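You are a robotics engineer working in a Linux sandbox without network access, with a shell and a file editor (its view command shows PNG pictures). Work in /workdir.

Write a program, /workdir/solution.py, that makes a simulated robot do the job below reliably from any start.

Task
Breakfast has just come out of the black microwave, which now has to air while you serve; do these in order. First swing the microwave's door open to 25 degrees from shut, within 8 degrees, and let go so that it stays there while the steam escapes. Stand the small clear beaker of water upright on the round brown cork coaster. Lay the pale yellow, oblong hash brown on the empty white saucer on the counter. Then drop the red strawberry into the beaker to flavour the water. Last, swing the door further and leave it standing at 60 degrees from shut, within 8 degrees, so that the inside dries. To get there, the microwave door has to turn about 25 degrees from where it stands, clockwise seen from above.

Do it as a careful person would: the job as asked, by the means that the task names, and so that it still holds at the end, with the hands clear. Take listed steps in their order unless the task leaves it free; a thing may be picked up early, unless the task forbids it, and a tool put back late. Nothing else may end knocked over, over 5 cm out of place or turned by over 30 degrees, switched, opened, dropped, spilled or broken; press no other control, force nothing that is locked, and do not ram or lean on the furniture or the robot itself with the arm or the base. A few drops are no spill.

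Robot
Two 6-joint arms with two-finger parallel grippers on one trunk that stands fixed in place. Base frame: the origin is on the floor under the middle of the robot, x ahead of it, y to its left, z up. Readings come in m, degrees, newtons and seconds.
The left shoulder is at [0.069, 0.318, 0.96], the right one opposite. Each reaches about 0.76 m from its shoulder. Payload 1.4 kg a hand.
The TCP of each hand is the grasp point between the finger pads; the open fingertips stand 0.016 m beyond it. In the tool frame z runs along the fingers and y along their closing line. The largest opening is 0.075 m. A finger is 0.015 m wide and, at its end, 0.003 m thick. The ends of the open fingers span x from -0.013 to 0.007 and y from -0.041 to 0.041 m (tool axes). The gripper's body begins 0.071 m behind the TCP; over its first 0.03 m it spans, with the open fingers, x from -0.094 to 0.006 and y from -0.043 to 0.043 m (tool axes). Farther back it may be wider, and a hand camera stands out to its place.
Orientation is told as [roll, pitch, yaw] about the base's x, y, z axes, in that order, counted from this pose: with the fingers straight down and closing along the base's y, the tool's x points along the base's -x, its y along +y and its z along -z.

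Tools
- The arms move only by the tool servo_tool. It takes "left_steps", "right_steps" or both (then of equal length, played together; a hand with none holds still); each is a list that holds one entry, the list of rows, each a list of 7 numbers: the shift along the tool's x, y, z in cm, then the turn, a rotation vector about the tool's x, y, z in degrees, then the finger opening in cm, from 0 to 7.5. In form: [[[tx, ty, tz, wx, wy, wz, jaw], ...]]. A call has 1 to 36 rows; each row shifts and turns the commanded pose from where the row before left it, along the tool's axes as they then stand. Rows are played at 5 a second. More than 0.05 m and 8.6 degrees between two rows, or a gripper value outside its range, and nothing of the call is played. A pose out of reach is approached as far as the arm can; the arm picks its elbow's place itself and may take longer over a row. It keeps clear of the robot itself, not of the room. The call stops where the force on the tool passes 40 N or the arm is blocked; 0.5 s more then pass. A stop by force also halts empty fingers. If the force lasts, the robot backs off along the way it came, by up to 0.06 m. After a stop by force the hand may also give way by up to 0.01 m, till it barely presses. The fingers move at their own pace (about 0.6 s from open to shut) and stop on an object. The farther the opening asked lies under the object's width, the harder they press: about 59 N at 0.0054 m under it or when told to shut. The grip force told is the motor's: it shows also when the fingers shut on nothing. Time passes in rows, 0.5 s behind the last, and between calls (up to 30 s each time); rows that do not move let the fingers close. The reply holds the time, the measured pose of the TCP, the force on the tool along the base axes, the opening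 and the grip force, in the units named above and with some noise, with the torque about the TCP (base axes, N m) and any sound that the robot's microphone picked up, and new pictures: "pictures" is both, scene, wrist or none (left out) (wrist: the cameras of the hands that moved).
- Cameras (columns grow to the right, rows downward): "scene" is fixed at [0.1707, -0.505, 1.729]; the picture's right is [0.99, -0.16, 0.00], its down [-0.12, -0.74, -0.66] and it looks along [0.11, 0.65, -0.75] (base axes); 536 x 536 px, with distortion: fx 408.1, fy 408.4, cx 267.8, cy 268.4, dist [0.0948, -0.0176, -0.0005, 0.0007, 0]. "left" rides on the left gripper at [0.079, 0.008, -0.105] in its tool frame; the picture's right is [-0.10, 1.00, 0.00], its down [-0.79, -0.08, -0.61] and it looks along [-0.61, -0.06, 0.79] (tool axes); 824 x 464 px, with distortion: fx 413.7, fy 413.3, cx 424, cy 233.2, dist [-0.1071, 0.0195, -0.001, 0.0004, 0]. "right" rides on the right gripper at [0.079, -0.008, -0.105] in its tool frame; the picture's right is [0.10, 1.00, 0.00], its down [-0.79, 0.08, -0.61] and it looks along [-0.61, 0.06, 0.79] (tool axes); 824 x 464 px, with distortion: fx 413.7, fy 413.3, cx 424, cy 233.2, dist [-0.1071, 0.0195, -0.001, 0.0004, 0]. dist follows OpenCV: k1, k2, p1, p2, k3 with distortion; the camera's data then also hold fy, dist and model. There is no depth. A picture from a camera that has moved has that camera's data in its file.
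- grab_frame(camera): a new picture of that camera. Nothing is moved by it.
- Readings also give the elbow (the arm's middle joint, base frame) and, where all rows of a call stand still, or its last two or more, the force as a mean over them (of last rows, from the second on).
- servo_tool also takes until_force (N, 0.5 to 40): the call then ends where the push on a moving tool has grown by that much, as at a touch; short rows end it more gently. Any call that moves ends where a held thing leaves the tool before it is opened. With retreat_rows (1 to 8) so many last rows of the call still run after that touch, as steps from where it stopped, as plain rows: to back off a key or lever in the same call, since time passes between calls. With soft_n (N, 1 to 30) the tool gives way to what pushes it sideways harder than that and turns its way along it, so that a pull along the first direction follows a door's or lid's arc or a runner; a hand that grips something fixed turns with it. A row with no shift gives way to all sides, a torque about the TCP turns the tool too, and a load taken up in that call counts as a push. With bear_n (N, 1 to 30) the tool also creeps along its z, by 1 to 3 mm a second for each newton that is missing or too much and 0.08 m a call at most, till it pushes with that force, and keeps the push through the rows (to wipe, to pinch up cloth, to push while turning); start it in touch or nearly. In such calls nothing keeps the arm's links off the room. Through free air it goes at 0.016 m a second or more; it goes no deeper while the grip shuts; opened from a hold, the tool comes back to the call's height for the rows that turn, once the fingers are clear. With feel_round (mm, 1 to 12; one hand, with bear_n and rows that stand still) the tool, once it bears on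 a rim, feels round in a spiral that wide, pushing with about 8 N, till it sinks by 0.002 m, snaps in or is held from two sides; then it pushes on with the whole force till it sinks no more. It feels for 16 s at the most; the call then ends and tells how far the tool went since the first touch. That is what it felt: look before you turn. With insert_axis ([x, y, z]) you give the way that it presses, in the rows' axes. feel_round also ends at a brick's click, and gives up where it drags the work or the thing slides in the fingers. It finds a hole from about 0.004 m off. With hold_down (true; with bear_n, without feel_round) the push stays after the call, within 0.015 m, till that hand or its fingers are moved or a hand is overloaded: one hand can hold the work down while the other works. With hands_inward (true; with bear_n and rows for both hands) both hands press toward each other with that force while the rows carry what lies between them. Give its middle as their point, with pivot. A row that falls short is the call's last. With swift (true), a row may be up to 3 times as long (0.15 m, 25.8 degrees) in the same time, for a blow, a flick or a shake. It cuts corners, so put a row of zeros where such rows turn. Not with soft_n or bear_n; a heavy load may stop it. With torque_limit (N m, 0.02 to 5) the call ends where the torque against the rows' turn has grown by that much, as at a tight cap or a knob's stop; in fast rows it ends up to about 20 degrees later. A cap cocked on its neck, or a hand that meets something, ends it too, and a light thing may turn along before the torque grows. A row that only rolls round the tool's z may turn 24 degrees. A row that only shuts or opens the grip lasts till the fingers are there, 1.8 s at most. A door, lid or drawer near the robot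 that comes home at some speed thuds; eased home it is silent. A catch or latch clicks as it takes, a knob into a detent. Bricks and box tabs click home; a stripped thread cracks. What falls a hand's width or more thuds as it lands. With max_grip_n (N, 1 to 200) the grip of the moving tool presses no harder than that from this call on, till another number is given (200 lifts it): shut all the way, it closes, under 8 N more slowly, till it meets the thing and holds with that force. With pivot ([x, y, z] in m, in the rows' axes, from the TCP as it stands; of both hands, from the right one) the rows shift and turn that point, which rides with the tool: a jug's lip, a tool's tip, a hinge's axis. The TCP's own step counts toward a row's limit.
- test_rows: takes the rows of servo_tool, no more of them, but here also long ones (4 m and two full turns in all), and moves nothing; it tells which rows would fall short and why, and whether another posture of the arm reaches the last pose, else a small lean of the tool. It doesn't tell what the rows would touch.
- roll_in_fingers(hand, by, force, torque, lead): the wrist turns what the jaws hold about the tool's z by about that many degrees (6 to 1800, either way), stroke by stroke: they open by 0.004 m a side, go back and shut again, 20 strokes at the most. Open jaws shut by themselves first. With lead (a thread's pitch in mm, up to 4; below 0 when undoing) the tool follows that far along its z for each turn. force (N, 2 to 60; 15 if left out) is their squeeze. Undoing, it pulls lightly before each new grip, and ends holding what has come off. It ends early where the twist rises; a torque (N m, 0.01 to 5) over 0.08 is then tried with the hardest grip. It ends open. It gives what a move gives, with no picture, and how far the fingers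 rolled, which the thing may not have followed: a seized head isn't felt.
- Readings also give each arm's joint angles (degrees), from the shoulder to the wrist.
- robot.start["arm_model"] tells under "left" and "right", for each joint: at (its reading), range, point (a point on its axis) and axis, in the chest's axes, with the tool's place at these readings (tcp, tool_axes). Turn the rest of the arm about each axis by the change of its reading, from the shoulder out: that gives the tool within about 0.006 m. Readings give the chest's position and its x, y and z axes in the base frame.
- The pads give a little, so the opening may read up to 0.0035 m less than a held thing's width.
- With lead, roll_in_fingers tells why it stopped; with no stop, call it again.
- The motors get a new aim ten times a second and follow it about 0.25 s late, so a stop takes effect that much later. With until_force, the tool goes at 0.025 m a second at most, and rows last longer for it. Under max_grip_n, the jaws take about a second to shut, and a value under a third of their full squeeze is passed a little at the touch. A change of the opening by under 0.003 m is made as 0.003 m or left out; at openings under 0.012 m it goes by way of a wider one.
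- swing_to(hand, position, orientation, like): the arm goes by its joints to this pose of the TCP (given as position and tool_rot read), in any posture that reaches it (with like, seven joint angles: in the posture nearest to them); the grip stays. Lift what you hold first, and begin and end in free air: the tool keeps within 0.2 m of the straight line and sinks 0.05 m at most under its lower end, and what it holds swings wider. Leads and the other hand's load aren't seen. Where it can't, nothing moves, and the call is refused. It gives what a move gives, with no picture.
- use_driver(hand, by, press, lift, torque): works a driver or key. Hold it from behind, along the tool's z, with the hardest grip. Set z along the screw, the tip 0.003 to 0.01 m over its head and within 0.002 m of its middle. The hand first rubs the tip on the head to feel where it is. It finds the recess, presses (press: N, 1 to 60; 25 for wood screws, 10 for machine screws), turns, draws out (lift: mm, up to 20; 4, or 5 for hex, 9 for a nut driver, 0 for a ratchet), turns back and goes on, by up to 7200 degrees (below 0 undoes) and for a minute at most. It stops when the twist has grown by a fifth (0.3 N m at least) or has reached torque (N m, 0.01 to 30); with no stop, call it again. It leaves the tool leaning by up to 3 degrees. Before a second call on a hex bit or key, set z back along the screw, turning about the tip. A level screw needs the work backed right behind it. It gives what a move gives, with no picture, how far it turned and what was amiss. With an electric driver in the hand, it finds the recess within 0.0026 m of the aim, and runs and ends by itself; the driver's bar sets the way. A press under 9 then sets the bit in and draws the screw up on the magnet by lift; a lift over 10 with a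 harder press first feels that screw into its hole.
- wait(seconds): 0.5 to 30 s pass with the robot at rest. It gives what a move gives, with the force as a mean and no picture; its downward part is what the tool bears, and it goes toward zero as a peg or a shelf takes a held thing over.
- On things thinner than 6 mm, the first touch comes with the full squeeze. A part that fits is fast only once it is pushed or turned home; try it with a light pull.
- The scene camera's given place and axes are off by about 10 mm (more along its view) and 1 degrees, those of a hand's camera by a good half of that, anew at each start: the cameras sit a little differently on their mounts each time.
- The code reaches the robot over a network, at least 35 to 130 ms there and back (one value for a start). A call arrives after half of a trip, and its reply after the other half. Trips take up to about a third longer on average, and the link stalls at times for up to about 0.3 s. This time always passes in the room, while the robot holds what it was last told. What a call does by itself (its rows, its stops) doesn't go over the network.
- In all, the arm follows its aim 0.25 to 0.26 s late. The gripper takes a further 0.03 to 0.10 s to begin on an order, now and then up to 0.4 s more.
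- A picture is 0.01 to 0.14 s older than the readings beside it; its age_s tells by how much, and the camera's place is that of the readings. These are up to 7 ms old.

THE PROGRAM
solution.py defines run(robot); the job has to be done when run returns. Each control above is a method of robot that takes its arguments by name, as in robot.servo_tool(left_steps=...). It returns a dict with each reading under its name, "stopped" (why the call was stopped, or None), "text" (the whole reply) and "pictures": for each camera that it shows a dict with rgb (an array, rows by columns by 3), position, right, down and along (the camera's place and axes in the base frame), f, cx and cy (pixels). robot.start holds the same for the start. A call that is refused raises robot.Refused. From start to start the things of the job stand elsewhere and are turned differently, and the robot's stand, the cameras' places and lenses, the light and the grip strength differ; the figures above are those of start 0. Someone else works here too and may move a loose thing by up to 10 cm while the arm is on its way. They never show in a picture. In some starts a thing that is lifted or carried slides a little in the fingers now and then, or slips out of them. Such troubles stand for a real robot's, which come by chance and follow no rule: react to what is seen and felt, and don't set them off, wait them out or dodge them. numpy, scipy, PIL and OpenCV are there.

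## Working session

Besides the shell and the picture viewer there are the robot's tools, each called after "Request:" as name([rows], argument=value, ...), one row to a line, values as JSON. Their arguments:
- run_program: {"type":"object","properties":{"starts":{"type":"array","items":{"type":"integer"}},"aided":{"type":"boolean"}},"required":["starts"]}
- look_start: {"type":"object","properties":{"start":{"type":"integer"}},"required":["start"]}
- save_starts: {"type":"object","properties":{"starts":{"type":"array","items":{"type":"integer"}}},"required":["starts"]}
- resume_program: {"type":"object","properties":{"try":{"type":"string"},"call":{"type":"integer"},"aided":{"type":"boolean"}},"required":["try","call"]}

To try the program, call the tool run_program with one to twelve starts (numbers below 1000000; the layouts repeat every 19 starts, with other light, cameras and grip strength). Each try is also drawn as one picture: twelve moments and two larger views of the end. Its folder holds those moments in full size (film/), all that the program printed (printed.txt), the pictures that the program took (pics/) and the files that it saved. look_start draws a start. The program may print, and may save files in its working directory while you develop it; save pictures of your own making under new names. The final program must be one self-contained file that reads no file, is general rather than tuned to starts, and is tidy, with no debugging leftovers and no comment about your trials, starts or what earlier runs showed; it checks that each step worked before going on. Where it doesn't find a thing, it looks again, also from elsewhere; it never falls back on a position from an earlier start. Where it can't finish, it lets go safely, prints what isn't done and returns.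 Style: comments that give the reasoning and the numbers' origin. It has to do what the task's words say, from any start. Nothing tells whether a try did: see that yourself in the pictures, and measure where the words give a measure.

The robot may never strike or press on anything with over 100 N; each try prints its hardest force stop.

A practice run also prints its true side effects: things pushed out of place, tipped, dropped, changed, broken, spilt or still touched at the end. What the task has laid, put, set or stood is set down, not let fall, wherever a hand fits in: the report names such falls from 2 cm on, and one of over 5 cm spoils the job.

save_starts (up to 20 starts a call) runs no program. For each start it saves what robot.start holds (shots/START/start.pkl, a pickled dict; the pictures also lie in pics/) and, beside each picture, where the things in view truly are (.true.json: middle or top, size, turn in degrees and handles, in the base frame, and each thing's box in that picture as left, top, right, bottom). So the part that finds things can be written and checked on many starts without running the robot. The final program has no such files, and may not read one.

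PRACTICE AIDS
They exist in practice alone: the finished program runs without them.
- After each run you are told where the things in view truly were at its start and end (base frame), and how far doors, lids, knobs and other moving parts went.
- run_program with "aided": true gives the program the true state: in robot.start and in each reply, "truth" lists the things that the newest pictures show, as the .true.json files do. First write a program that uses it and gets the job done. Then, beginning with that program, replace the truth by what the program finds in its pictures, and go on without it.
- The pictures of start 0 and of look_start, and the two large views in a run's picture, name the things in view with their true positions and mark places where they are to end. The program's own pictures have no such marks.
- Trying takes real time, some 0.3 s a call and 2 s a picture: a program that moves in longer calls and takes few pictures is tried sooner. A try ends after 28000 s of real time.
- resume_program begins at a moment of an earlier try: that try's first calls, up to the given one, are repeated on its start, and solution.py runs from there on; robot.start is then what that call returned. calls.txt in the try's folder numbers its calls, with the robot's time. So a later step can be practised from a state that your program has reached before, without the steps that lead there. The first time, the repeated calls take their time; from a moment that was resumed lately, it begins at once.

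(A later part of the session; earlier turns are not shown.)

```bash
cd /workdir && cat src/b_vision.py
```

```text
# ------------------------------------------------------------------------------- things
# Each thing is a convex body, given as points about the middle of its foot, with a rule
# that tells its colour from the counter's. Sizes are measured on the things themselves.
# The rules get three pictures, all as logarithms relative to the counter in the same
# picture, which removes light and colour cast: brightness, red/green and blue/green.

def ring(radius, height, count=48):
    angle = np.linspace(0, 2 * np.pi, count, endpoint=False) + np.pi / count
    return np.stack([radius * np.cos(angle), radius * np.sin(angle), height + 0 * angle], axis=-1)


def rounded_oblong(length, width, corner, height):
    points = ring(corner, height, 32)
    return points + np.sign(points) * [length / 2 - corner, width / 2 - corner, 0]


def berry_shape():
    """A cone on its side, tip toward -x, a little flattened; x = 0 is its widest part."""
    slices = [(-0.0235, 0.003, 0.0075), (-0.0215, 0.0055, 0.008), (-0.013, 0.0114, 0.0115),
              (-0.004, 0.0153, 0.015), (0.003, 0.0162, 0.0155), (0.009, 0.0145, 0.015),
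              (0.0135, 0.0073, 0.014)]  # x, radius, height of the middle
    return np.concatenate([ring(radius, 0, 20)[:, [2, 0, 1]] * [1, 1, 0.94] + [x, 0, height]
                           for x, radius, height in slices])


def block(low, high):
    return np.stack(grid(*zip(low, high)), axis=-1)


def ramp(value, zero, one):
    return np.clip((value - zero) / (one - zero), 0, 1)


def cork_colour(light, red, blue):
    return ramp(red, 0.0, 0.36) * ramp(red, 0.9, 0.7)  # cork is at 0.36, the berry above 1


def potato_colour(light, red, blue):
    return ramp(blue, 0.0, -0.27) * ramp(red, 0.28, 0.18)  # yellow lacks blue, but isn't red


def berry_colour(light, red, blue):
    """Deep red or leaf green; the closing fills the neutral seam between the two."""
    leaf = ramp(red, -0.1, -0.35) * ramp(blue, 0.05, -0.15)  # in warm light black lacks red, but not blue
    score = np.maximum(ramp(red, 0.2, 1.0) * ramp(blue, -0.6, -0.35), leaf)
    return cv2.morphologyEx(score, cv2.MORPH_CLOSE, cv2.getStructuringElement(cv2.MORPH_ELLIPSE, (7, 7)))


def china_colour(light, red, blue, typical=0.085):
    """China is bluer than the beige counter by the typical amount, and it isn't dark."""
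    pale = blue - 0.7 * red - 0.25 * np.clip(light, -0.5, 0.15)  # shade is warmer, by this slope
    bright = ramp(cv2.erode(light, np.ones((3, 3))), -1.2, -0.8)
    return (np.clip(pale / typical, -0.6, 1.8) + 0.6) * bright - 0.6


def water_colour(light, red, blue):
    return china_colour(light, red, blue, typical=0.14)


def steel_colour(light, red, blue):
    return ramp(light, -1.5, -0.4)


def black_colour(light, red, blue):
    return ramp(light, -0.5, -1.7)


class Shape:
    """rough is how far (m) the outline in a picture may lie off the model's.

    seen lists the convex parts whose outlines show, where that isn't the whole body.
    """

    def __init__(self, name, points, colour, rough, headings=(0,), seen=None):
        self.name, self.points, self.colour, self.rough = name, points, colour, rough
        self.parts = seen or [points]
        self.seen = np.concatenate(self.parts)
        self.headings = headings  # to be tried in a search; just one for a round thing
        self.height = points[:, 2].max()
        self.radius = norm(points[:, :2]).max()


# The clear wall hardly shows, but the water does, and its surface is a sharp disc.
WATER_LEVEL = 0.0542
BEAKER = Shape("beaker", np.concatenate([ring(0.025, 0), ring(0.030, 0.080)]), water_colour, 0.0007,
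               seen=[ring(0.0248, WATER_LEVEL), np.concatenate([ring(0.025, 0.005), ring(0.028, 0.052)])])
COASTER = Shape("coaster", np.concatenate([ring(0.0455, 0), ring(0.0466, 0.0055)]),
                cork_colour, 0.0003)
# The saucer's underside merges with its shadow, so only the rim counts.
SAUCER = Shape("saucer", np.concatenate([ring(0.030, 0), ring(0.0625, 0.0242)]), china_colour, 0.0005,
               seen=[ring(0.0625, 0.0242)])
HASH_BROWN = Shape("hash brown",
                   np.concatenate([rounded_oblong(0.0805, 0.0555, 0.018, z) for z in (0.003, 0.013)]
                                  + [rounded_oblong(0.075, 0.050, 0.015, z) for z in (0, 0.016)]),
                   potato_colour, 0.0006, range(0, 180, 45))
STRAWBERRY = Shape("strawberry", berry_shape(), berry_colour, 0.0006, range(0, 360, 60))
IN_SAUCER = 0.013  # this high above the counter the hash brown rests in the saucer
DISHES = (COASTER, SAUCER)
LOOSE_THINGS = (COASTER, SAUCER, HASH_BROWN, STRAWBERRY, BEAKER)

# The microwave in axes of its own: the origin on the counter under the hinge, x into the
# oven, y to the left. The door and its handle turn about z, negatively when it opens.
HANDLE_AT = np.array([-0.038, -0.357, 0.0])
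HANDLE_RADIUS, HANDLE_FOOT, HANDLE_TOP = 0.007, 0.065, 0.247
DOOR_BOX = ([0.0, -0.385, 0.015], [0.028, 0.0, 0.297])
OVEN_BOX = ([0.0, -0.493, 0.015], [0.34, 0.0, 0.297])
# The bar's flanks mirror the black door, so it looks 0.001 to 0.002 thinner on each side.
HANDLE = Shape("handle", np.concatenate([ring(HANDLE_RADIUS - 0.0015, z, 16) + HANDLE_AT
                                         for z in (HANDLE_FOOT, HANDLE_TOP)]), steel_colour, 0.001)
DOOR = Shape("door", block(*DOOR_BOX), black_colour, 0.002)
# The shadow between its feet is as black as the box, and reaches nearly down to the counter.
OVEN = Shape("microwave", block(*OVEN_BOX), black_colour, 0.003,
             seen=[block([0.0, -0.493, 0.005], OVEN_BOX[1])])

COUNTER_HEIGHT = 0.85  # a first guess only: the filter measures it
# The part of the counter that the hands can work on (x from, x to, y from, y to).
WORKTOP = (0.24, 0.64, -0.33, 0.52)


# ------------------------------------------------------------------------------- vision

# The outer corner of a fingertip, the top of the dark wedge in a picture: x and z are the
# given ends of the fingers, y is from the finger's inner face (half its end's thickness).
FINGERTIP = np.array([0.007, 0.0015, 0.016])
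# The finger as its camera sees it, in two convex pieces (tool axes, y from the inner face),
# triangulated from pictures at different openings; and the rail behind the fingers.
FINGER_PIECES = (
    np.array([[0.007, 0, 0.016], [0.007, 0.003, 0.016], [-0.006, 0, 0.016], [-0.006, 0.003, 0.016],
              [0.007, 0.009, -0.013], [0.007, 0, -0.013], [-0.027, 0, -0.013]]),
    np.array([[0.007, 0.009, -0.013], [0.007, 0, -0.013], [-0.027, 0, -0.013], [-0.05, 0, -0.045],
              [0.007, 0.025, -0.05], [0.007, 0.025, -0.07], [0.007, 0, -0.07], [-0.06, 0, -0.07],
              [-0.03, 0.024, -0.05]]))
RAIL = block([-0.03, -0.045, -0.09], [0.007, 0.045, -0.061])


class View:
    """One picture of a hand camera.

    camera is its estimated true (position, axes); camera_at gives these for a filter state.
    """

    def __init__(self, picture, gap, side=0, camera_at=None):
        self.picture, self.gap, self.side, self.camera_at = picture, gap, side, camera_at
        self.matched = False  # whether an outline in it has corrected the camera's place
        self.rgb = np.asarray(picture["rgb"])
        self.size = np.array(self.rgb.shape[1::-1])
        self.camera = None
        self.free = None  # 1 where the hand is not in the way
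        self.channels = None
        self.scores = {}

    def project(self, points, camera=None):
        position, axes = camera or self.camera
        local = (points - position) @ axes
        x, y = np.moveaxis(local[..., :2] / np.maximum(local[..., 2:], 0.005), -1, 0)
        k1, k2, p1, p2, _ = self.picture["dist"]
        r2 = np.minimum(x * x + y * y, 2.0)  # the lens's polynomial holds inside the picture only
        radial = 1 + k1 * r2 + k2 * r2 * r2
        x, y = (x * radial + 2 * p1 * x * y + p2 * (r2 + 2 * np.minimum(x * x, 2.0)),
                y * radial + 2 * p2 * x * y + p1 * (r2 + 2 * np.minimum(y * y, 2.0)))
        pixels = np.stack([self.picture["f"] * x + self.picture["cx"],
                           self.picture["fy"] * y + self.picture["cy"]], axis=-1)
        return np.clip(pixels, -5000, 5000)

    def depth(self, points):
        return (points - self.camera[0]) @ self.camera[1][:, 2]

    def steepness(self, point):
        """The angle at which the camera looks down on the point."""
        sight = self.camera[0] - point
        return np.degrees(np.arcsin(sight[..., 2] / norm(sight)))

    @staticmethod
    def sample(image, pixels):
        """The image's values at the pixels, 0 outside of it."""
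        flat = pixels.reshape(-1, pixels.shape[-2], 2).astype(np.float32)
        return cv2.remap(image, flat, None, cv2.INTER_LINEAR).reshape(pixels.shape[:-1])

    def cover(self, points, camera=None):
        """Mask of the convex hull of the points."""
        mask = np.zeros(self.rgb.shape[:2], np.uint8)
        corners = cv2.convexHull(self.project(points, camera).astype(np.float32))
        return cv2.fillConvexPoly(mask, np.round(corners).astype(np.int32), 1)

    def mask_hand(self, mount):
        hand = self.cover(RAIL, mount)
        for piece in FINGER_PIECES:
            for side in (-1, 1):
                hand |= self.cover((piece + [0, self.gap / 2, 0]) * [1, side, 1], mount)
        self.free = 1 - cv2.dilate(hand, np.ones((7, 7))).astype(np.float32)

    def take_colours(self, counter_points, usual):
        """Sets the channels relative to the counter, and returns the counter's colour.

        usual is that colour in this camera's first, wide view, or None for that view itself.
        """
        logs = np.log(cv2.GaussianBlur(np.float32(self.rgb), (0, 0), 1.1) + 8)  # 8 keeps dark grain quiet
        pixels = self.project(counter_points)
        inside = (self.sample(self.free, pixels) > 0.99) & (self.depth(counter_points) > 0.03)
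        columns, rows = pixels[inside].astype(int).T
        seen = logs[rows, columns]
        seen = seen[seen[:, 1] > np.log(70)]  # leave out the black things
        if usual is None:
            usual = np.median(logs, axis=(0, 1))
        else:  # and a thing that has been moved there: shade changes the hue by less than this
            seen = seen[np.ptp(seen - usual, axis=1) < 0.17]
        reference = np.median(seen, axis=0) if len(seen) > 60 else usual
        red, green, blue = np.moveaxis(logs - reference, -1, 0).astype(np.float32)
        self.channels = (np.ascontiguousarray(green), red - green, blue - green)
        return reference

    def score(self, shape):
        if shape.colour not in self.scores:
            self.scores[shape.colour] = shape.colour(*self.channels).astype(np.float32)
        return self.scores[shape.colour]

    def fingertips(self, mount):
        """Pixels of the two open fingers' tips, or None if they don't stand out."""
        grey = cv2.GaussianBlur(np.float32(self.rgb.max(axis=2)), (0, 0), 0.8)
        dark_or_not = np.log(np.clip(grey, 50, 110))
        down, right = np.mgrid[-10:31, -30:31]
        tips = []
        for side in (-1, 1):
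            # A wedge with a steep inner and a slanted outer edge, and a brighter band around it.
            out = side * right
            wedge = (down >= 1) & (out > -2 - 0.25 * down) & (out < 2 + 0.6 * down)
            band = (((down <= -2) & (abs(right) < 12))
                    | ((down >= 0) & (abs(out + 10.5 + 0.4 * down) < 3.5))
                    | ((down >= 0) & (abs(out - 12 - 0.9 * down) < 4)))
            kernel = (band / band.sum() - wedge / wedge.sum()).astype(np.float32)
            match = cv2.filter2D(dark_or_not, -1, kernel, anchor=(30, 10))
            # The mount is off by 5 mm (15 px) on average; search four times as far.
            expected = self.project((FINGERTIP + [0, self.gap / 2, 0]) * [1, side, 1], mount)
            left, top = expected.astype(int) - 65
            _, best, _, (u, v) = cv2.minMaxLoc(match[top:top + 130, left:left + 130])
            if best < 0.55:  # a black tip before the bright counter gives 0.7 to 0.8
                return None
            u, v = u + left, v + top
            patch = grey[v - 12:v + 14, u - 14:u + 15]
            edge = (np.percentile(patch, 8) + np.median(patch[:6, 6:-6])) / 2
            fine = cv2.resize(patch, None, fx=8, fy=8, interpolation=cv2.INTER_CUBIC) < edge
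            labels = ndimage.label(fine)[0]
            rows, columns = np.nonzero(labels == labels[8 * 20, 8 * (14 + side)])
            column = columns[rows < rows.min() + 20].mean()
            tips.append([u - 14.5 + (column + 0.5) / 8, v - 12.5 + (rows.min() + 0.5) / 8])
        return np.array(tips)


# Weights of the samples (half a pixel apart) on one side of an edge, the farthest first.
# The second set answers only weakly to the soft edge of a shadow.
STEP_WEIGHTS = np.array([1, 2, 3, 4, 4, 3, 2, 1]) / 20
SHARP_WEIGHTS = np.array([-3, -3, -2, 0, 3, 6, 9, 9]) / 19


class Sighting:
    """A shape fitted to its outline in one view, starting from the pose (position, axes).

    spread says how far it may be shifted and turned (rad) from there, along and about the
    base axes or those of frame. hidden masks the pixels that other things cover. Deep shade
    changes the colours, so without by_colour any sharp edge counts.
    """
    SAMPLES = 64

    def __init__(self, view, shape, position, axes, spread, hidden=0, frame=np.eye(3),
                 reach=12, by_colour=True):
        self.view, self.shape, self.by_colour = view, shape, by_colour
        self.position, self.axes = position, axes
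        self.free = view.free * (1 - hidden)
        self.visible = self.support = self.filled = self.merit = 0.0
        self.local = np.zeros((0, 3))
        middle = shape.seen.mean(axis=0)
        if view.depth(position + axes @ middle) < 0.04:
            return
        change = np.zeros(6)

        def pose(change):
            step = change * spread
            turned = turn(frame @ step[3:]) @ axes
            return position + frame @ step[:3] + (axes - turned) @ middle, turned

        def misfit(change):
            off = self.residuals(*pose(change)) / self.tolerance
            return np.concatenate([np.sign(off) * np.sqrt(np.log1p(off ** 2)), change])  # Cauchy's loss

        for search in (reach, reach * 2 // 3, 5, 4):
            if not self.find_edges(search):
                return
            change = least_squares(misfit, change, max_nfev=12).x
            self.position, self.axes = pose(change)
        off = abs(self.residuals(self.position, self.axes)) / self.tolerance
        self.merit = np.exp(-off ** 2).sum() / self.SAMPLES
        good = off < 2
        self.local, self.edges, self.normals = self.local[good], self.edges[good], self.normals[good]
        self.support = good.sum() / (self.visible * self.SAMPLES)
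        inside = view.cover(shape.seen @ self.axes.T + self.position) * self.free
        self.filled = (view.score(shape) * inside).sum() / max(inside.sum(), 1)

    def residuals(self, position, axes, camera=None):
        """Pixels from the model's outline to the edges found, along the outline's normals."""
        pixels = self.view.project(self.local @ axes.T + position, camera)
        off = dot(pixels - self.edges, self.normals)
        # How thick the bar looks depends on what it mirrors, so only its length tells its distance.
        return off - off.mean() if self.shape is HANDLE else off

    def outline(self, points, count):
        """Evenly spaced points of a part's outline: model points, pixels and outward normals."""
        view = self.view
        corners = view.project(points @ self.axes.T + self.position)
        hull = cv2.convexHull(corners.astype(np.float32), returnPoints=False).ravel()
        hull = np.append(hull, hull[0])
        sides = np.diff(corners[hull], axis=0)
        # The bar's short ends get a fifth of its points.
        along = np.append(0, np.cumsum(norm(sides) ** (0.7 if self.shape is HANDLE else 1) + 1e-9))
        at = (np.arange(count) + 0.5) / count * along[-1]
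        side = np.searchsorted(along, at) - 1
        share = ((at - along[side]) / np.diff(along)[side])[:, None]
        local = points[hull[side]] * (1 - share) + points[hull[side + 1]] * share
        pixels = view.project(local @ self.axes.T + self.position)
        normals = sides[side][:, ::-1] * [1, -1] / (norm(sides[side])[:, None] + 1e-9)
        return local, pixels, normals * np.sign(dot(normals, pixels - pixels.mean(axis=0)).sum())

    def find_edges(self, search):
        """Looks across the outline, search pixels either way, for the drop in the colour score."""
        view = self.view
        outlines = [self.outline(part, self.SAMPLES // len(self.shape.parts)) for part in self.shape.parts]
        local, pixels, normals = map(np.concatenate, zip(*outlines))
        steps = np.arange(-search - 4, search + 4.1, 0.5)
        tangents = normals[:, ::-1] * [1, -1]
        lines = pixels[:, None] + steps[:, None] * normals[:, None]
        windows = np.lib.stride_tricks.sliding_window_view

        def drop_in(image, weights):  # five lines side by side average the grain away
            profile = np.mean([view.sample(image, lines + k * tangents[:, None])
                               for k in (-3, -1.5, 0, 1.5, 3)], axis=0)
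            return windows(profile, 17, axis=1) @ np.concatenate([weights, [0], -weights])

        if self.by_colour:
            drop = drop_in(view.score(self.shape), STEP_WEIGHTS)
        else:  # the gains make 7 % in brightness or 4 % in hue the faintest edge
            drops = [drop_in(channel, SHARP_WEIGHTS) for channel in view.channels]
            drop = norm(np.stack(drops, axis=-1) * [3.5, 6, 6])
        clear = windows(view.sample(self.free, lines), 17, axis=1).min(axis=-1) > 0.99
        steps = steps[8:-8]
        peak = clear[:, :-2] & clear[:, 2:] & (drop[:, 1:-1] >= np.maximum(drop[:, :-2], drop[:, 2:]))
        # Of several edges the nearer one counts for more.
        merit = np.minimum(drop[:, 1:-1], 0.8) * peak * np.exp(-0.5 * (steps[1:-1] / search) ** 2)
        row, best = np.arange(self.SAMPLES), merit.argmax(axis=1) + 1
        before, top, after = drop[row, best - 1], drop[row, best], drop[row, best + 1]
        offset = steps[best] + 0.25 * (before - after) / np.minimum(before - 2 * top + after, -1e-6)
        seen = clear[:, 2 * search]
        found = seen & (merit.max(axis=1) > 0) & (top > 0.25)
        self.visible = seen.mean()
        self.local, self.normals = local[found], normals[found]
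        self.edges = (pixels + offset[:, None] * normals)[found]
        depth = np.median(view.depth(local @ self.axes.T + self.position))
        self.tolerance = 0.5 + self.shape.rough * view.picture["f"] / max(depth, 0.04)  # pixels
        return found.sum() >= 6

    def convincing(self, visible, support):
        if not self.by_colour:  # edges alone say less, so more of them have to fit
            return self.visible >= visible and self.support >= (1 + support) / 2
        return self.visible >= visible and self.support >= support and self.filled > 0.4


def upright_frame(tool):
    """Axes with y along the tool's closing line and z up."""
    forward = np.cross(tool[:, 1], UP) / norm(tool[:2, 1])
    return np.stack([forward, tool[:, 1], np.cross(forward, tool[:, 1])], axis=-1)


def hanging_food(view, tcp, tool, shape, position, axes):
    """The held food's position and axes in the tool, given the last ones."""
    # A small outline says little about the distance, so the fit is held to the way that
    # each can go in the pads: the berry sinks and swings, the flat hash brown moves along.
    along, sinking, swing = (0.004, 0.0007, 0.02) if shape is HASH_BROWN else (0.0007, 0.005, 0.15)
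    spread, frame = np.array([along, 0.001, sinking, 0.01, swing, 0.15]), upright_frame(tool)
    # A fit finds it from about 0.008 off, so some are begun where it would have slid to.
    slides = (0, 0.01, -0.01) if shape is HASH_BROWN else (0,)
    fits = [Sighting(view, shape, tcp + tool @ position + slide * frame[:, 0], tool @ axes, spread,
                     frame=frame, reach=reach) for slide in slides for reach in (10, 24)]
    for slid in fits[2:]:  # a slide is believed only if it fits clearly better
        slid.merit -= 0.08
    best = max(fits, key=lambda sighting: sighting.merit)
    if not best.convincing(0.25, 0.55):
        return position, axes
    return (best.position - tcp) @ tool, tool.T @ best.axes


def edge_directions(view):
    """Cosine and sine of twice the direction of the edges; near 0 where there is none."""
    down, right = np.gradient(cv2.GaussianBlur(np.float32(view.rgb), (0, 0), 1.0), axis=(0, 1))
    cosine, sine, strength = (cv2.GaussianBlur(product.sum(axis=-1), (0, 0), 1.5) for product in (
        down ** 2 - right ** 2, -2 * right * down, right ** 2 + down ** 2))
    return [part / (strength + 3) * view.free for part in (cosine, sine)]  # the grain gives about 3


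def glass_merit(view, directions, feet, axes, count=32):
    """How well each pose of the beaker fits the picture: 0.55 to 0.8 if right, else about 0.3.

    Glass has hardly a colour but is full of faint edges, so this counts how well they run
    along its rim, the near half of its foot, its two sides and its water, which is level.
    """
    camera = ((view.camera[0] - feet)[:, None] @ axes)[:, 0]  # in the beaker's axes
    facing = np.swapaxes(axes @ about_z(np.degrees(np.arctan2(camera[:, 1], camera[:, 0]))), 1, 2)
    # The wall's radius grows from 0.0235 by 0.075 of the height; the sight grazes it here.
    aside = np.arccos(np.clip((0.0235 + 0.075 * camera[:, 2:]) / norm(camera[:, None, :2]), 0, 1))
    height = np.linspace(0.004, 0.076, count // 3) + 0 * aside
    radius = 0.0235 + 0.075 * height
    sides = [np.stack([radius * np.cos(aside), k * radius * np.sin(aside), height], axis=-1) for k in (1, -1)]
    foot = np.roll(ring(0.0235, 0.001, count), count // 4, axis=0)[:count // 2]
    curves = [part @ facing for part in (ring(0.0295, 0.080, count), foot, *sides)]
    curves.append(ring(0.0248, 0, count) + WATER_LEVEL * facing[:, 2:])
    total = seen = 0
    for weight, curve in zip((0.25, 0.18, 0.13, 0.13, 0.31), curves):
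        pixels = view.project(feet[:, None] + curve)
        steps = np.gradient(pixels, axis=1)
        twice = 2 * np.arctan2(steps[..., 1], steps[..., 0])
        along = sum(view.sample(image, pixels) * wave(twice)
                    for image, wave in zip(directions, (np.cos, np.sin)))
        total = total + weight * np.average(along, axis=1, weights=norm(steps) + 1e-9)
        seen = seen + weight * view.sample(view.free, pixels).mean(axis=1)
    return total / np.maximum(seen, 0.9)


def best_guess(merit, guesses, spread):
    """The best guess and its merit, after the better ones have been varied ever less."""
    random = np.random.default_rng(0)
    for kept, share in ((400, 1), (200, 0.7), (100, 0.5), (40, 0.3)):
        guesses = guesses[np.argsort(-merit(guesses))[:kept]]
        varied = random.normal(np.repeat(guesses, 10, axis=0), share * np.array(spread))
        guesses = np.concatenate([guesses, varied])
    merits = merit(guesses)
    return guesses[merits.argmax()], merits.max()


def standing_beaker(view, places):
    """The place near those given at which an upright beaker fits best, and its merit."""
    directions, middles = edge_directions(view), places + 0.05 * UP
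    shown = view.sample(view.free, view.project(middles)[None])[0] * (view.depth(middles) > 0.06) > 0.5
    places = places[shown & (view.steepness(places) > 24)]
    if not len(places):
        return view.camera[0], 0.0
    rough = glass_merit(view, directions, places, np.eye(3), count=16)
    return best_guess(lambda feet: glass_merit(view, directions, feet, np.eye(3)),
                      places[np.argsort(-rough)[:200]], [0.0012, 0.0012, 0.0006])


def hanging_beaker(view, tcp, tool, position, axes):
    """The held beaker's position and axes in the tool, given the last ones.

    It may have slid down between the pads, and swung about them.
    """
    frame, directions = upright_frame(tool), edge_directions(view)
    up = frame.T @ tool @ axes[:, 2]
    swing = np.degrees(np.arctan2(up[0], up[2]))
    # A guess is the TCP's place in the beaker's axes, and the swing from upright.
    last = np.append(-(tool @ position) @ frame @ about_y(swing), swing)

    def merit(guesses):
        swung = frame @ about_y(guesses[:, 3])
        fit = glass_merit(view, directions, tcp - (swung @ guesses[:, :3, None])[..., 0], swung)
        # It stays between the pads, and a change is believed only if it fits clearly better.
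        changed = np.minimum(abs(guesses - last) / [0.005, 1, 0.005, 6], 1) @ [0.01, 0, 0.01, 0.04]
        return fit - 0.04 * (guesses[:, 0] / 0.01) ** 2 - changed

    random = np.random.default_rng(0)
    guesses = np.concatenate([random.uniform([-0.012, 0, 0.048, -36], [0.012, 0, 0.082, 36], (12000, 4)),
                              last + random.normal(0, [0.002, 0, 0.002, 1], (500, 4))])
    (*pinch, angle), fit = best_guess(merit, guesses, [0.0012, 0.0006, 0.0012, 2.5])
    if fit < 0.45:
        return position, axes
    return -tool.T @ frame @ about_y(angle) @ pinch, about_y(angle - swing) @ axes


def likely_places(view, shape, level):
    """Up to three places on the worktop where a patch has the shape's colour and size."""
    step = 0.003
    x = np.arange(WORKTOP[0] - 0.1, WORKTOP[1] + 0.1, step)
    y = np.arange(WORKTOP[2] - 0.1, WORKTOP[3] + 0.1, step)
    part = shape.parts[0]
    height = level + part[part[:, 1] > 0.98 * part[:, 1].max(), 2].mean()  # where it is widest
    plane = np.stack(grid(x, y, [height]), axis=-1).reshape(len(x), len(y), 3)
    pixels = view.project(plane)
    free = view.sample(view.free, pixels) * (view.depth(plane) > 0.04)
    score = view.sample(view.score(shape), pixels) * free
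    away = norm(np.moveaxis(np.mgrid[-30:31, -30:31], 0, -1)) * step

    def mean_over(region):
        kernel = (region / region.sum()).astype(np.float32)
        share = cv2.filter2D(free.astype(np.float32), -1, kernel)
        return cv2.filter2D(score.astype(np.float32), -1, kernel) / np.maximum(share, 0.3), share

    inner, share = mean_over(away < 0.8 * part[:, 1].max())
    outer, _ = mean_over(abs(away - norm(part[:, :2]).max() - 0.0115) < 0.0065)
    contrast = (inner - np.maximum(outer, -0.3)) * ramp(share, 0.3, 0.8) * (inner > 0.25)
    on_top = ((plane[..., 0] > WORKTOP[0]) & (plane[..., 0] < WORKTOP[1])
              & (plane[..., 1] > WORKTOP[2]) & (plane[..., 1] < WORKTOP[3]))
    peaks = on_top & (contrast > 0.25) & (contrast == ndimage.maximum_filter(contrast, 15))
    places = plane[peaks][np.argsort(-contrast[peaks])[:3]]
    # An oblong thing gives a flat peak, so each place is drawn to the middle of its patch.
    for place in places if shape is HASH_BROWN else ():
        for _ in range(4):
            place[:] = plane[(norm(plane - place) < shape.radius) & (score > 0.25)].mean(axis=0)
    return places * [1, 1, 0] + level * UP


def bar_merit(view, hinges, axes):
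    """How well each pose of the door shows the handle, a bright upright bar on black."""
    places = hinges + axes @ HANDLE_AT
    sideways = np.cross(UP, places - view.camera[0])
    sideways = 2.2 * HANDLE_RADIUS * sideways / norm(sideways)[:, None]
    along = np.linspace(HANDLE_FOOT + 0.004, HANDLE_TOP - 0.004, 14)
    heights = np.concatenate([along, [HANDLE_FOOT - 0.008, HANDLE_TOP + 0.008]])
    bar = places[:, None] + heights[:, None] * UP
    score = view.score(HANDLE)
    middle, left, right = (view.sample(score, view.project(bar + k * sideways[:, None]))
                           for k in (0, 1, -1))
    seen = view.sample(view.free, view.project(bar)) * (view.depth(bar) > 0.04)
    ridge = np.clip(middle - np.maximum(left, right), 0, 0.5) * seen
    # The bar must be there all along its length, and must stop at its ends.
    present = ridge[:, :-2].sum(axis=1) / np.maximum(seen[:, :-2].sum(axis=1), 10)
    return present - 0.2 * ridge[:, -2:].sum(axis=1)


def front_merit(view, hinges):
    """How well each place of the shut door shows the oven's front around the handle."""
    def blackness(x, y, z):  # from -0.5 to 0.5, and 0 where nothing is seen
        pixels = view.project(hinges[:, None] + np.stack(grid(x, y, z), axis=-1))
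        return ((view.sample(view.score(DOOR), pixels) - 0.5) * view.sample(view.free, pixels)).mean(axis=1)

    # The distance shows at the foot: black above, the bright counter before it.
    along = np.linspace(-0.47, -0.05, 11)
    foot = 1 + blackness([0], along, [0.03]) - blackness([-0.025], along, [0])
    # The black control panel to its right tells the handle from a strip of wall beside the oven.
    return foot * (blackness([0], np.linspace(-0.48, -0.38, 6), [0.03, 0.07, 0.11]) > 0.15)
```

```bash
cd /workdir && cat snap.py && cat t_glass3.py && cat t_glass.py && ls -d tries/* runs/* 2>/dev/null | tail -30; ls
```

```text
"""restore the map before a logged look and redo the look with the present code"""
import sys,glob,types
from dev import *
from prog import *
import prog
NAME={'cork coaster':COASTER,'side saucer':SAUCER,'hash brown':HASH_BROWN,'strawberry':STRAWBERRY,'water beaker':BEAKER}
SH={s.name:s for s in LOOSE_THINGS}
_c={}
def snaps(run):
    if run not in _c:
        _c.clear();_c[run]=pickle.load(open((sorted(glob.glob('runs/'+run)) or sorted(glob.glob('runs/'+run+'*')))[0]+'/log.pkl','rb'))
    return _c[run]
def restore(run,n):
    st,L,S=snaps(run);s=S[n-1];job=Job(types.SimpleNamespace(start=st));m=job.world
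    m.state=s['state'].copy();m.covariance=s['cov'].copy();m.looked_from=dict(s['looked']);m.counter_colour=dict(s['colour'])
    for t in [*m.things.values(),m.oven]: vars(t).update(s['things'][t.name])
    h=job.left if s['side']==1 else job.right;h.mount=s['mount'];h.load=s['load'] and (SH[s['load'][0]],*s['load'][1:])
    read,pic,gap=s['shot'];pic=dict(pic);pic['rgb']=cv2.imdecode(np.frombuffer(pic['rgb'],np.uint8),1);h.read=read;h.gap=gap
    return job,h,(read,pic,gap),s['truth']
def redo(run,n):
    job,h,shot,T=restore(run,n);v=job.look(h,shot);return job,h,v,T
def g(a,k=150,o=60): return np.clip(a*k+o,0,255).astype('uint8')
def desc(v): return ' '.join('%s v%.1f s%.2f f%.1f x%.0f|'%(s.shape.name[:4],s.visible,s.support,s.filled,s.surprise) for s in v.sightings)
def dots(v,ss,im=None):
    im=np.array(v.picture['rgb']).copy() if im is None else np.dstack([im]*3)
    for s in ss:
        for part in s.shape.parts: cv2.polylines(im,[(cv2.convexHull(v.project(part@s.axes.T+s.position).astype(np.float32))*16).astype(np.int32)],True,(0,255,255),1,cv2.LINE_AA,4)
        for e in getattr(s,'edges',[]): cv2.circle(im,tuple(int(x) for x in e*16),24,(0,255,0),-1,cv2.LINE_AA,4)
    return im
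def held_err(job,h,T):
    sh,p,A=h.load;n=[k for k in NAME if NAME[k] is sh][0]
    return ((np.array(T[n]['centre'])-h.pose[0]-h.pose[1]@(p+A@(sh.points.min(0)+sh.points.max(0))/2))*1000).round()
def replay(run,upto,survey=8):
    """the job with its clutter after look upto (map taken from the log's snapshots)"""
    S=snaps(run)[2];views=[];job=None
    for n in range(1,upto+1):
        j,h,shot,T=restore(run,n)
        if job is not None and job.room.clutter: j.room.clutter=job.room.clutter;j.room.clutter.world=j.world
        job=j;v=job.look(h,shot);views.append(v)
        if n==survey:
            w=job.world;job.room.clutter=Clutter(w);state=w.state.copy()
            for slots in w.arm_slots.values(): state[slots[-6:]]=0
            for u in views:
                # views refer to their own map
                u.camera=u.camera_at(state);job.room.clutter.carve(u)
    h.other.read=listed(PARKING[h.other.name])[0]
    return job,h,v,T
import pickle,numpy as np
R=pickle.load(open('/tmp/gres0.pkl','rb'))+pickle.load(open('/tmp/gres1.pkl','rb'))
print(len(R),np.mean([r['t'] for r in R]))
T=[r for r in R if r['true'] and r['true'][3]>.75 and r['steep']>24]
t=np.array([r['true'][0] for r in T]);print('true',len(t),np.percentile(t,[0,2,5,10,25,50,90]).round(2),'colour fresh',np.mean([r['fresh'] for r in T]).round(2))
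print('low',[(r['run'][9:],r['n'],round(r['true'][0],2),round(r['steep']),round(r['dist'],2)) for r in sorted(T,key=lambda r:r['true'][0])[:14]])
F=[r for r in R if r['false'] and not r['held']];f=np.array([r['false'][0] for r in F]);print('false',len(f),np.percentile(f,[10,50,90,98,100]).round(2))
print('high',[(r['run'][9:],r['n'],round(r['false'][0],2),r['false'][1][:2].round(2).tolist(),r['false'][2].round(1).tolist()) for r in sorted(F,key=lambda r:-r['false'][0])[:10]])
print('parts',np.mean([r['true'][2] for r in T],0).round(2),np.mean([r['false'][2] for r in F],0).round(2))
e=np.array([r['true'][1]-r['place'] for r in T if r['true'][0]>.5])*1000;print('err',e.mean(0).round(1),e.std(0).round(1))
"""collect views with the standing beaker's place (later map) for the edge detector"""
from snap import *
import os
def collect():
    out=[]
    for d in sorted(glob.glob('runs/02[2457]_*')):
        run=d[5:]
        try: S=snaps(run)[2]
        except Exception: continue
        if run in('025_start5711',): pass
        N=min(len(S),45)
        info=[]
        for n in range(1,N+1):
            job,h,shot,T=restore(run,n);w=job.world;b=w.things[BEAKER]
            info.append((b.known,b.held,w.place(BEAKER)))
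        for n in range(1,N):
            # the map after this look = the next snapshot
            job,h,shot,T=restore(run,n);s=S[n];held=info[n-1][1]
            v=job.look(h,shot);w=job.world
            place=None
            if not held:
                for k in list(range(n,N))+list(range(n-1,-1,-1)):
                    if info[k][1]: 
                        if k==n: place=info[n-1][2];break
                        continue
                    if info[k][0]: place=info[k][2];break
            pic={k:x for k,x in v.picture.items() if k!='rgb'}
            out.append(dict(run=run,n=n,jpg=cv2.imencode('.png',np.array(v.picture['rgb']))[1],pic=pic,gap=h.gap,side=h.side,camera=v.camera,free=np.packbits(v.free>.5),level=w.level,place=place,held=held,fresh=w.things[BEAKER].fresh,
               coaster=w.place(COASTER) if w.things[COASTER].known else None))
        pickle.dump(out,open('/tmp/glass_%s.pkl'%run,'wb'));out=[];print(run,end=' ',flush=True)
if __name__=='__main__': collect()
runs/023_start1918
runs/024_start3808
runs/024_start3810
runs/024_start3811
runs/024_start3813
runs/024_start3816
runs/024_start3817
runs/024_start3818
runs/025_start5701
runs/025_start5703
runs/025_start5706
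runs/025_start5711
runs/025_start5712
runs/025_start5714
runs/025_start5715
runs/025_start5718
runs/026_start12
runs/026_start1904
runs/026_start3811
runs/026_start5706
runs/026_start5711
runs/026_start5715
runs/027_start7601
runs/027_start7603
runs/027_start7606
runs/027_start7611
runs/027_start7612
runs/027_start7614
runs/027_start7615
runs/027_start7618
build.py
chk.py
chk2.py
col.py
dbg.py
dev.py
ed.py
err.py
err2.py
err3.py
exp
fake.py
fing.py
fk.sh
fric.py
fric2.py
o1.txt
o2.txt
o3.txt
ov.py
pics
pose.py
poses.pkl
prog.py
runs
shape.py
shapes.pkl
shots
snap.py
solution.py
src
start0
summ.py
t_b.py
t_cl.py
t_cm.py
t_cov.py
t_door.py
t_fit.py
t_glass.py
t_glass2.py
t_glass3.py
t_hand.py
t_map.py
t_mem.py
t_plans.py
t_prof.py
t_rep.py
t_sc.py
t_seq.py
t_st.py
t_tilt.py
t_tilt2.py
t_tilt3.py
t_tilt4.py
tilt.pkl
tmp.pkl
tmp_a.py
tmp_b.py
v
```

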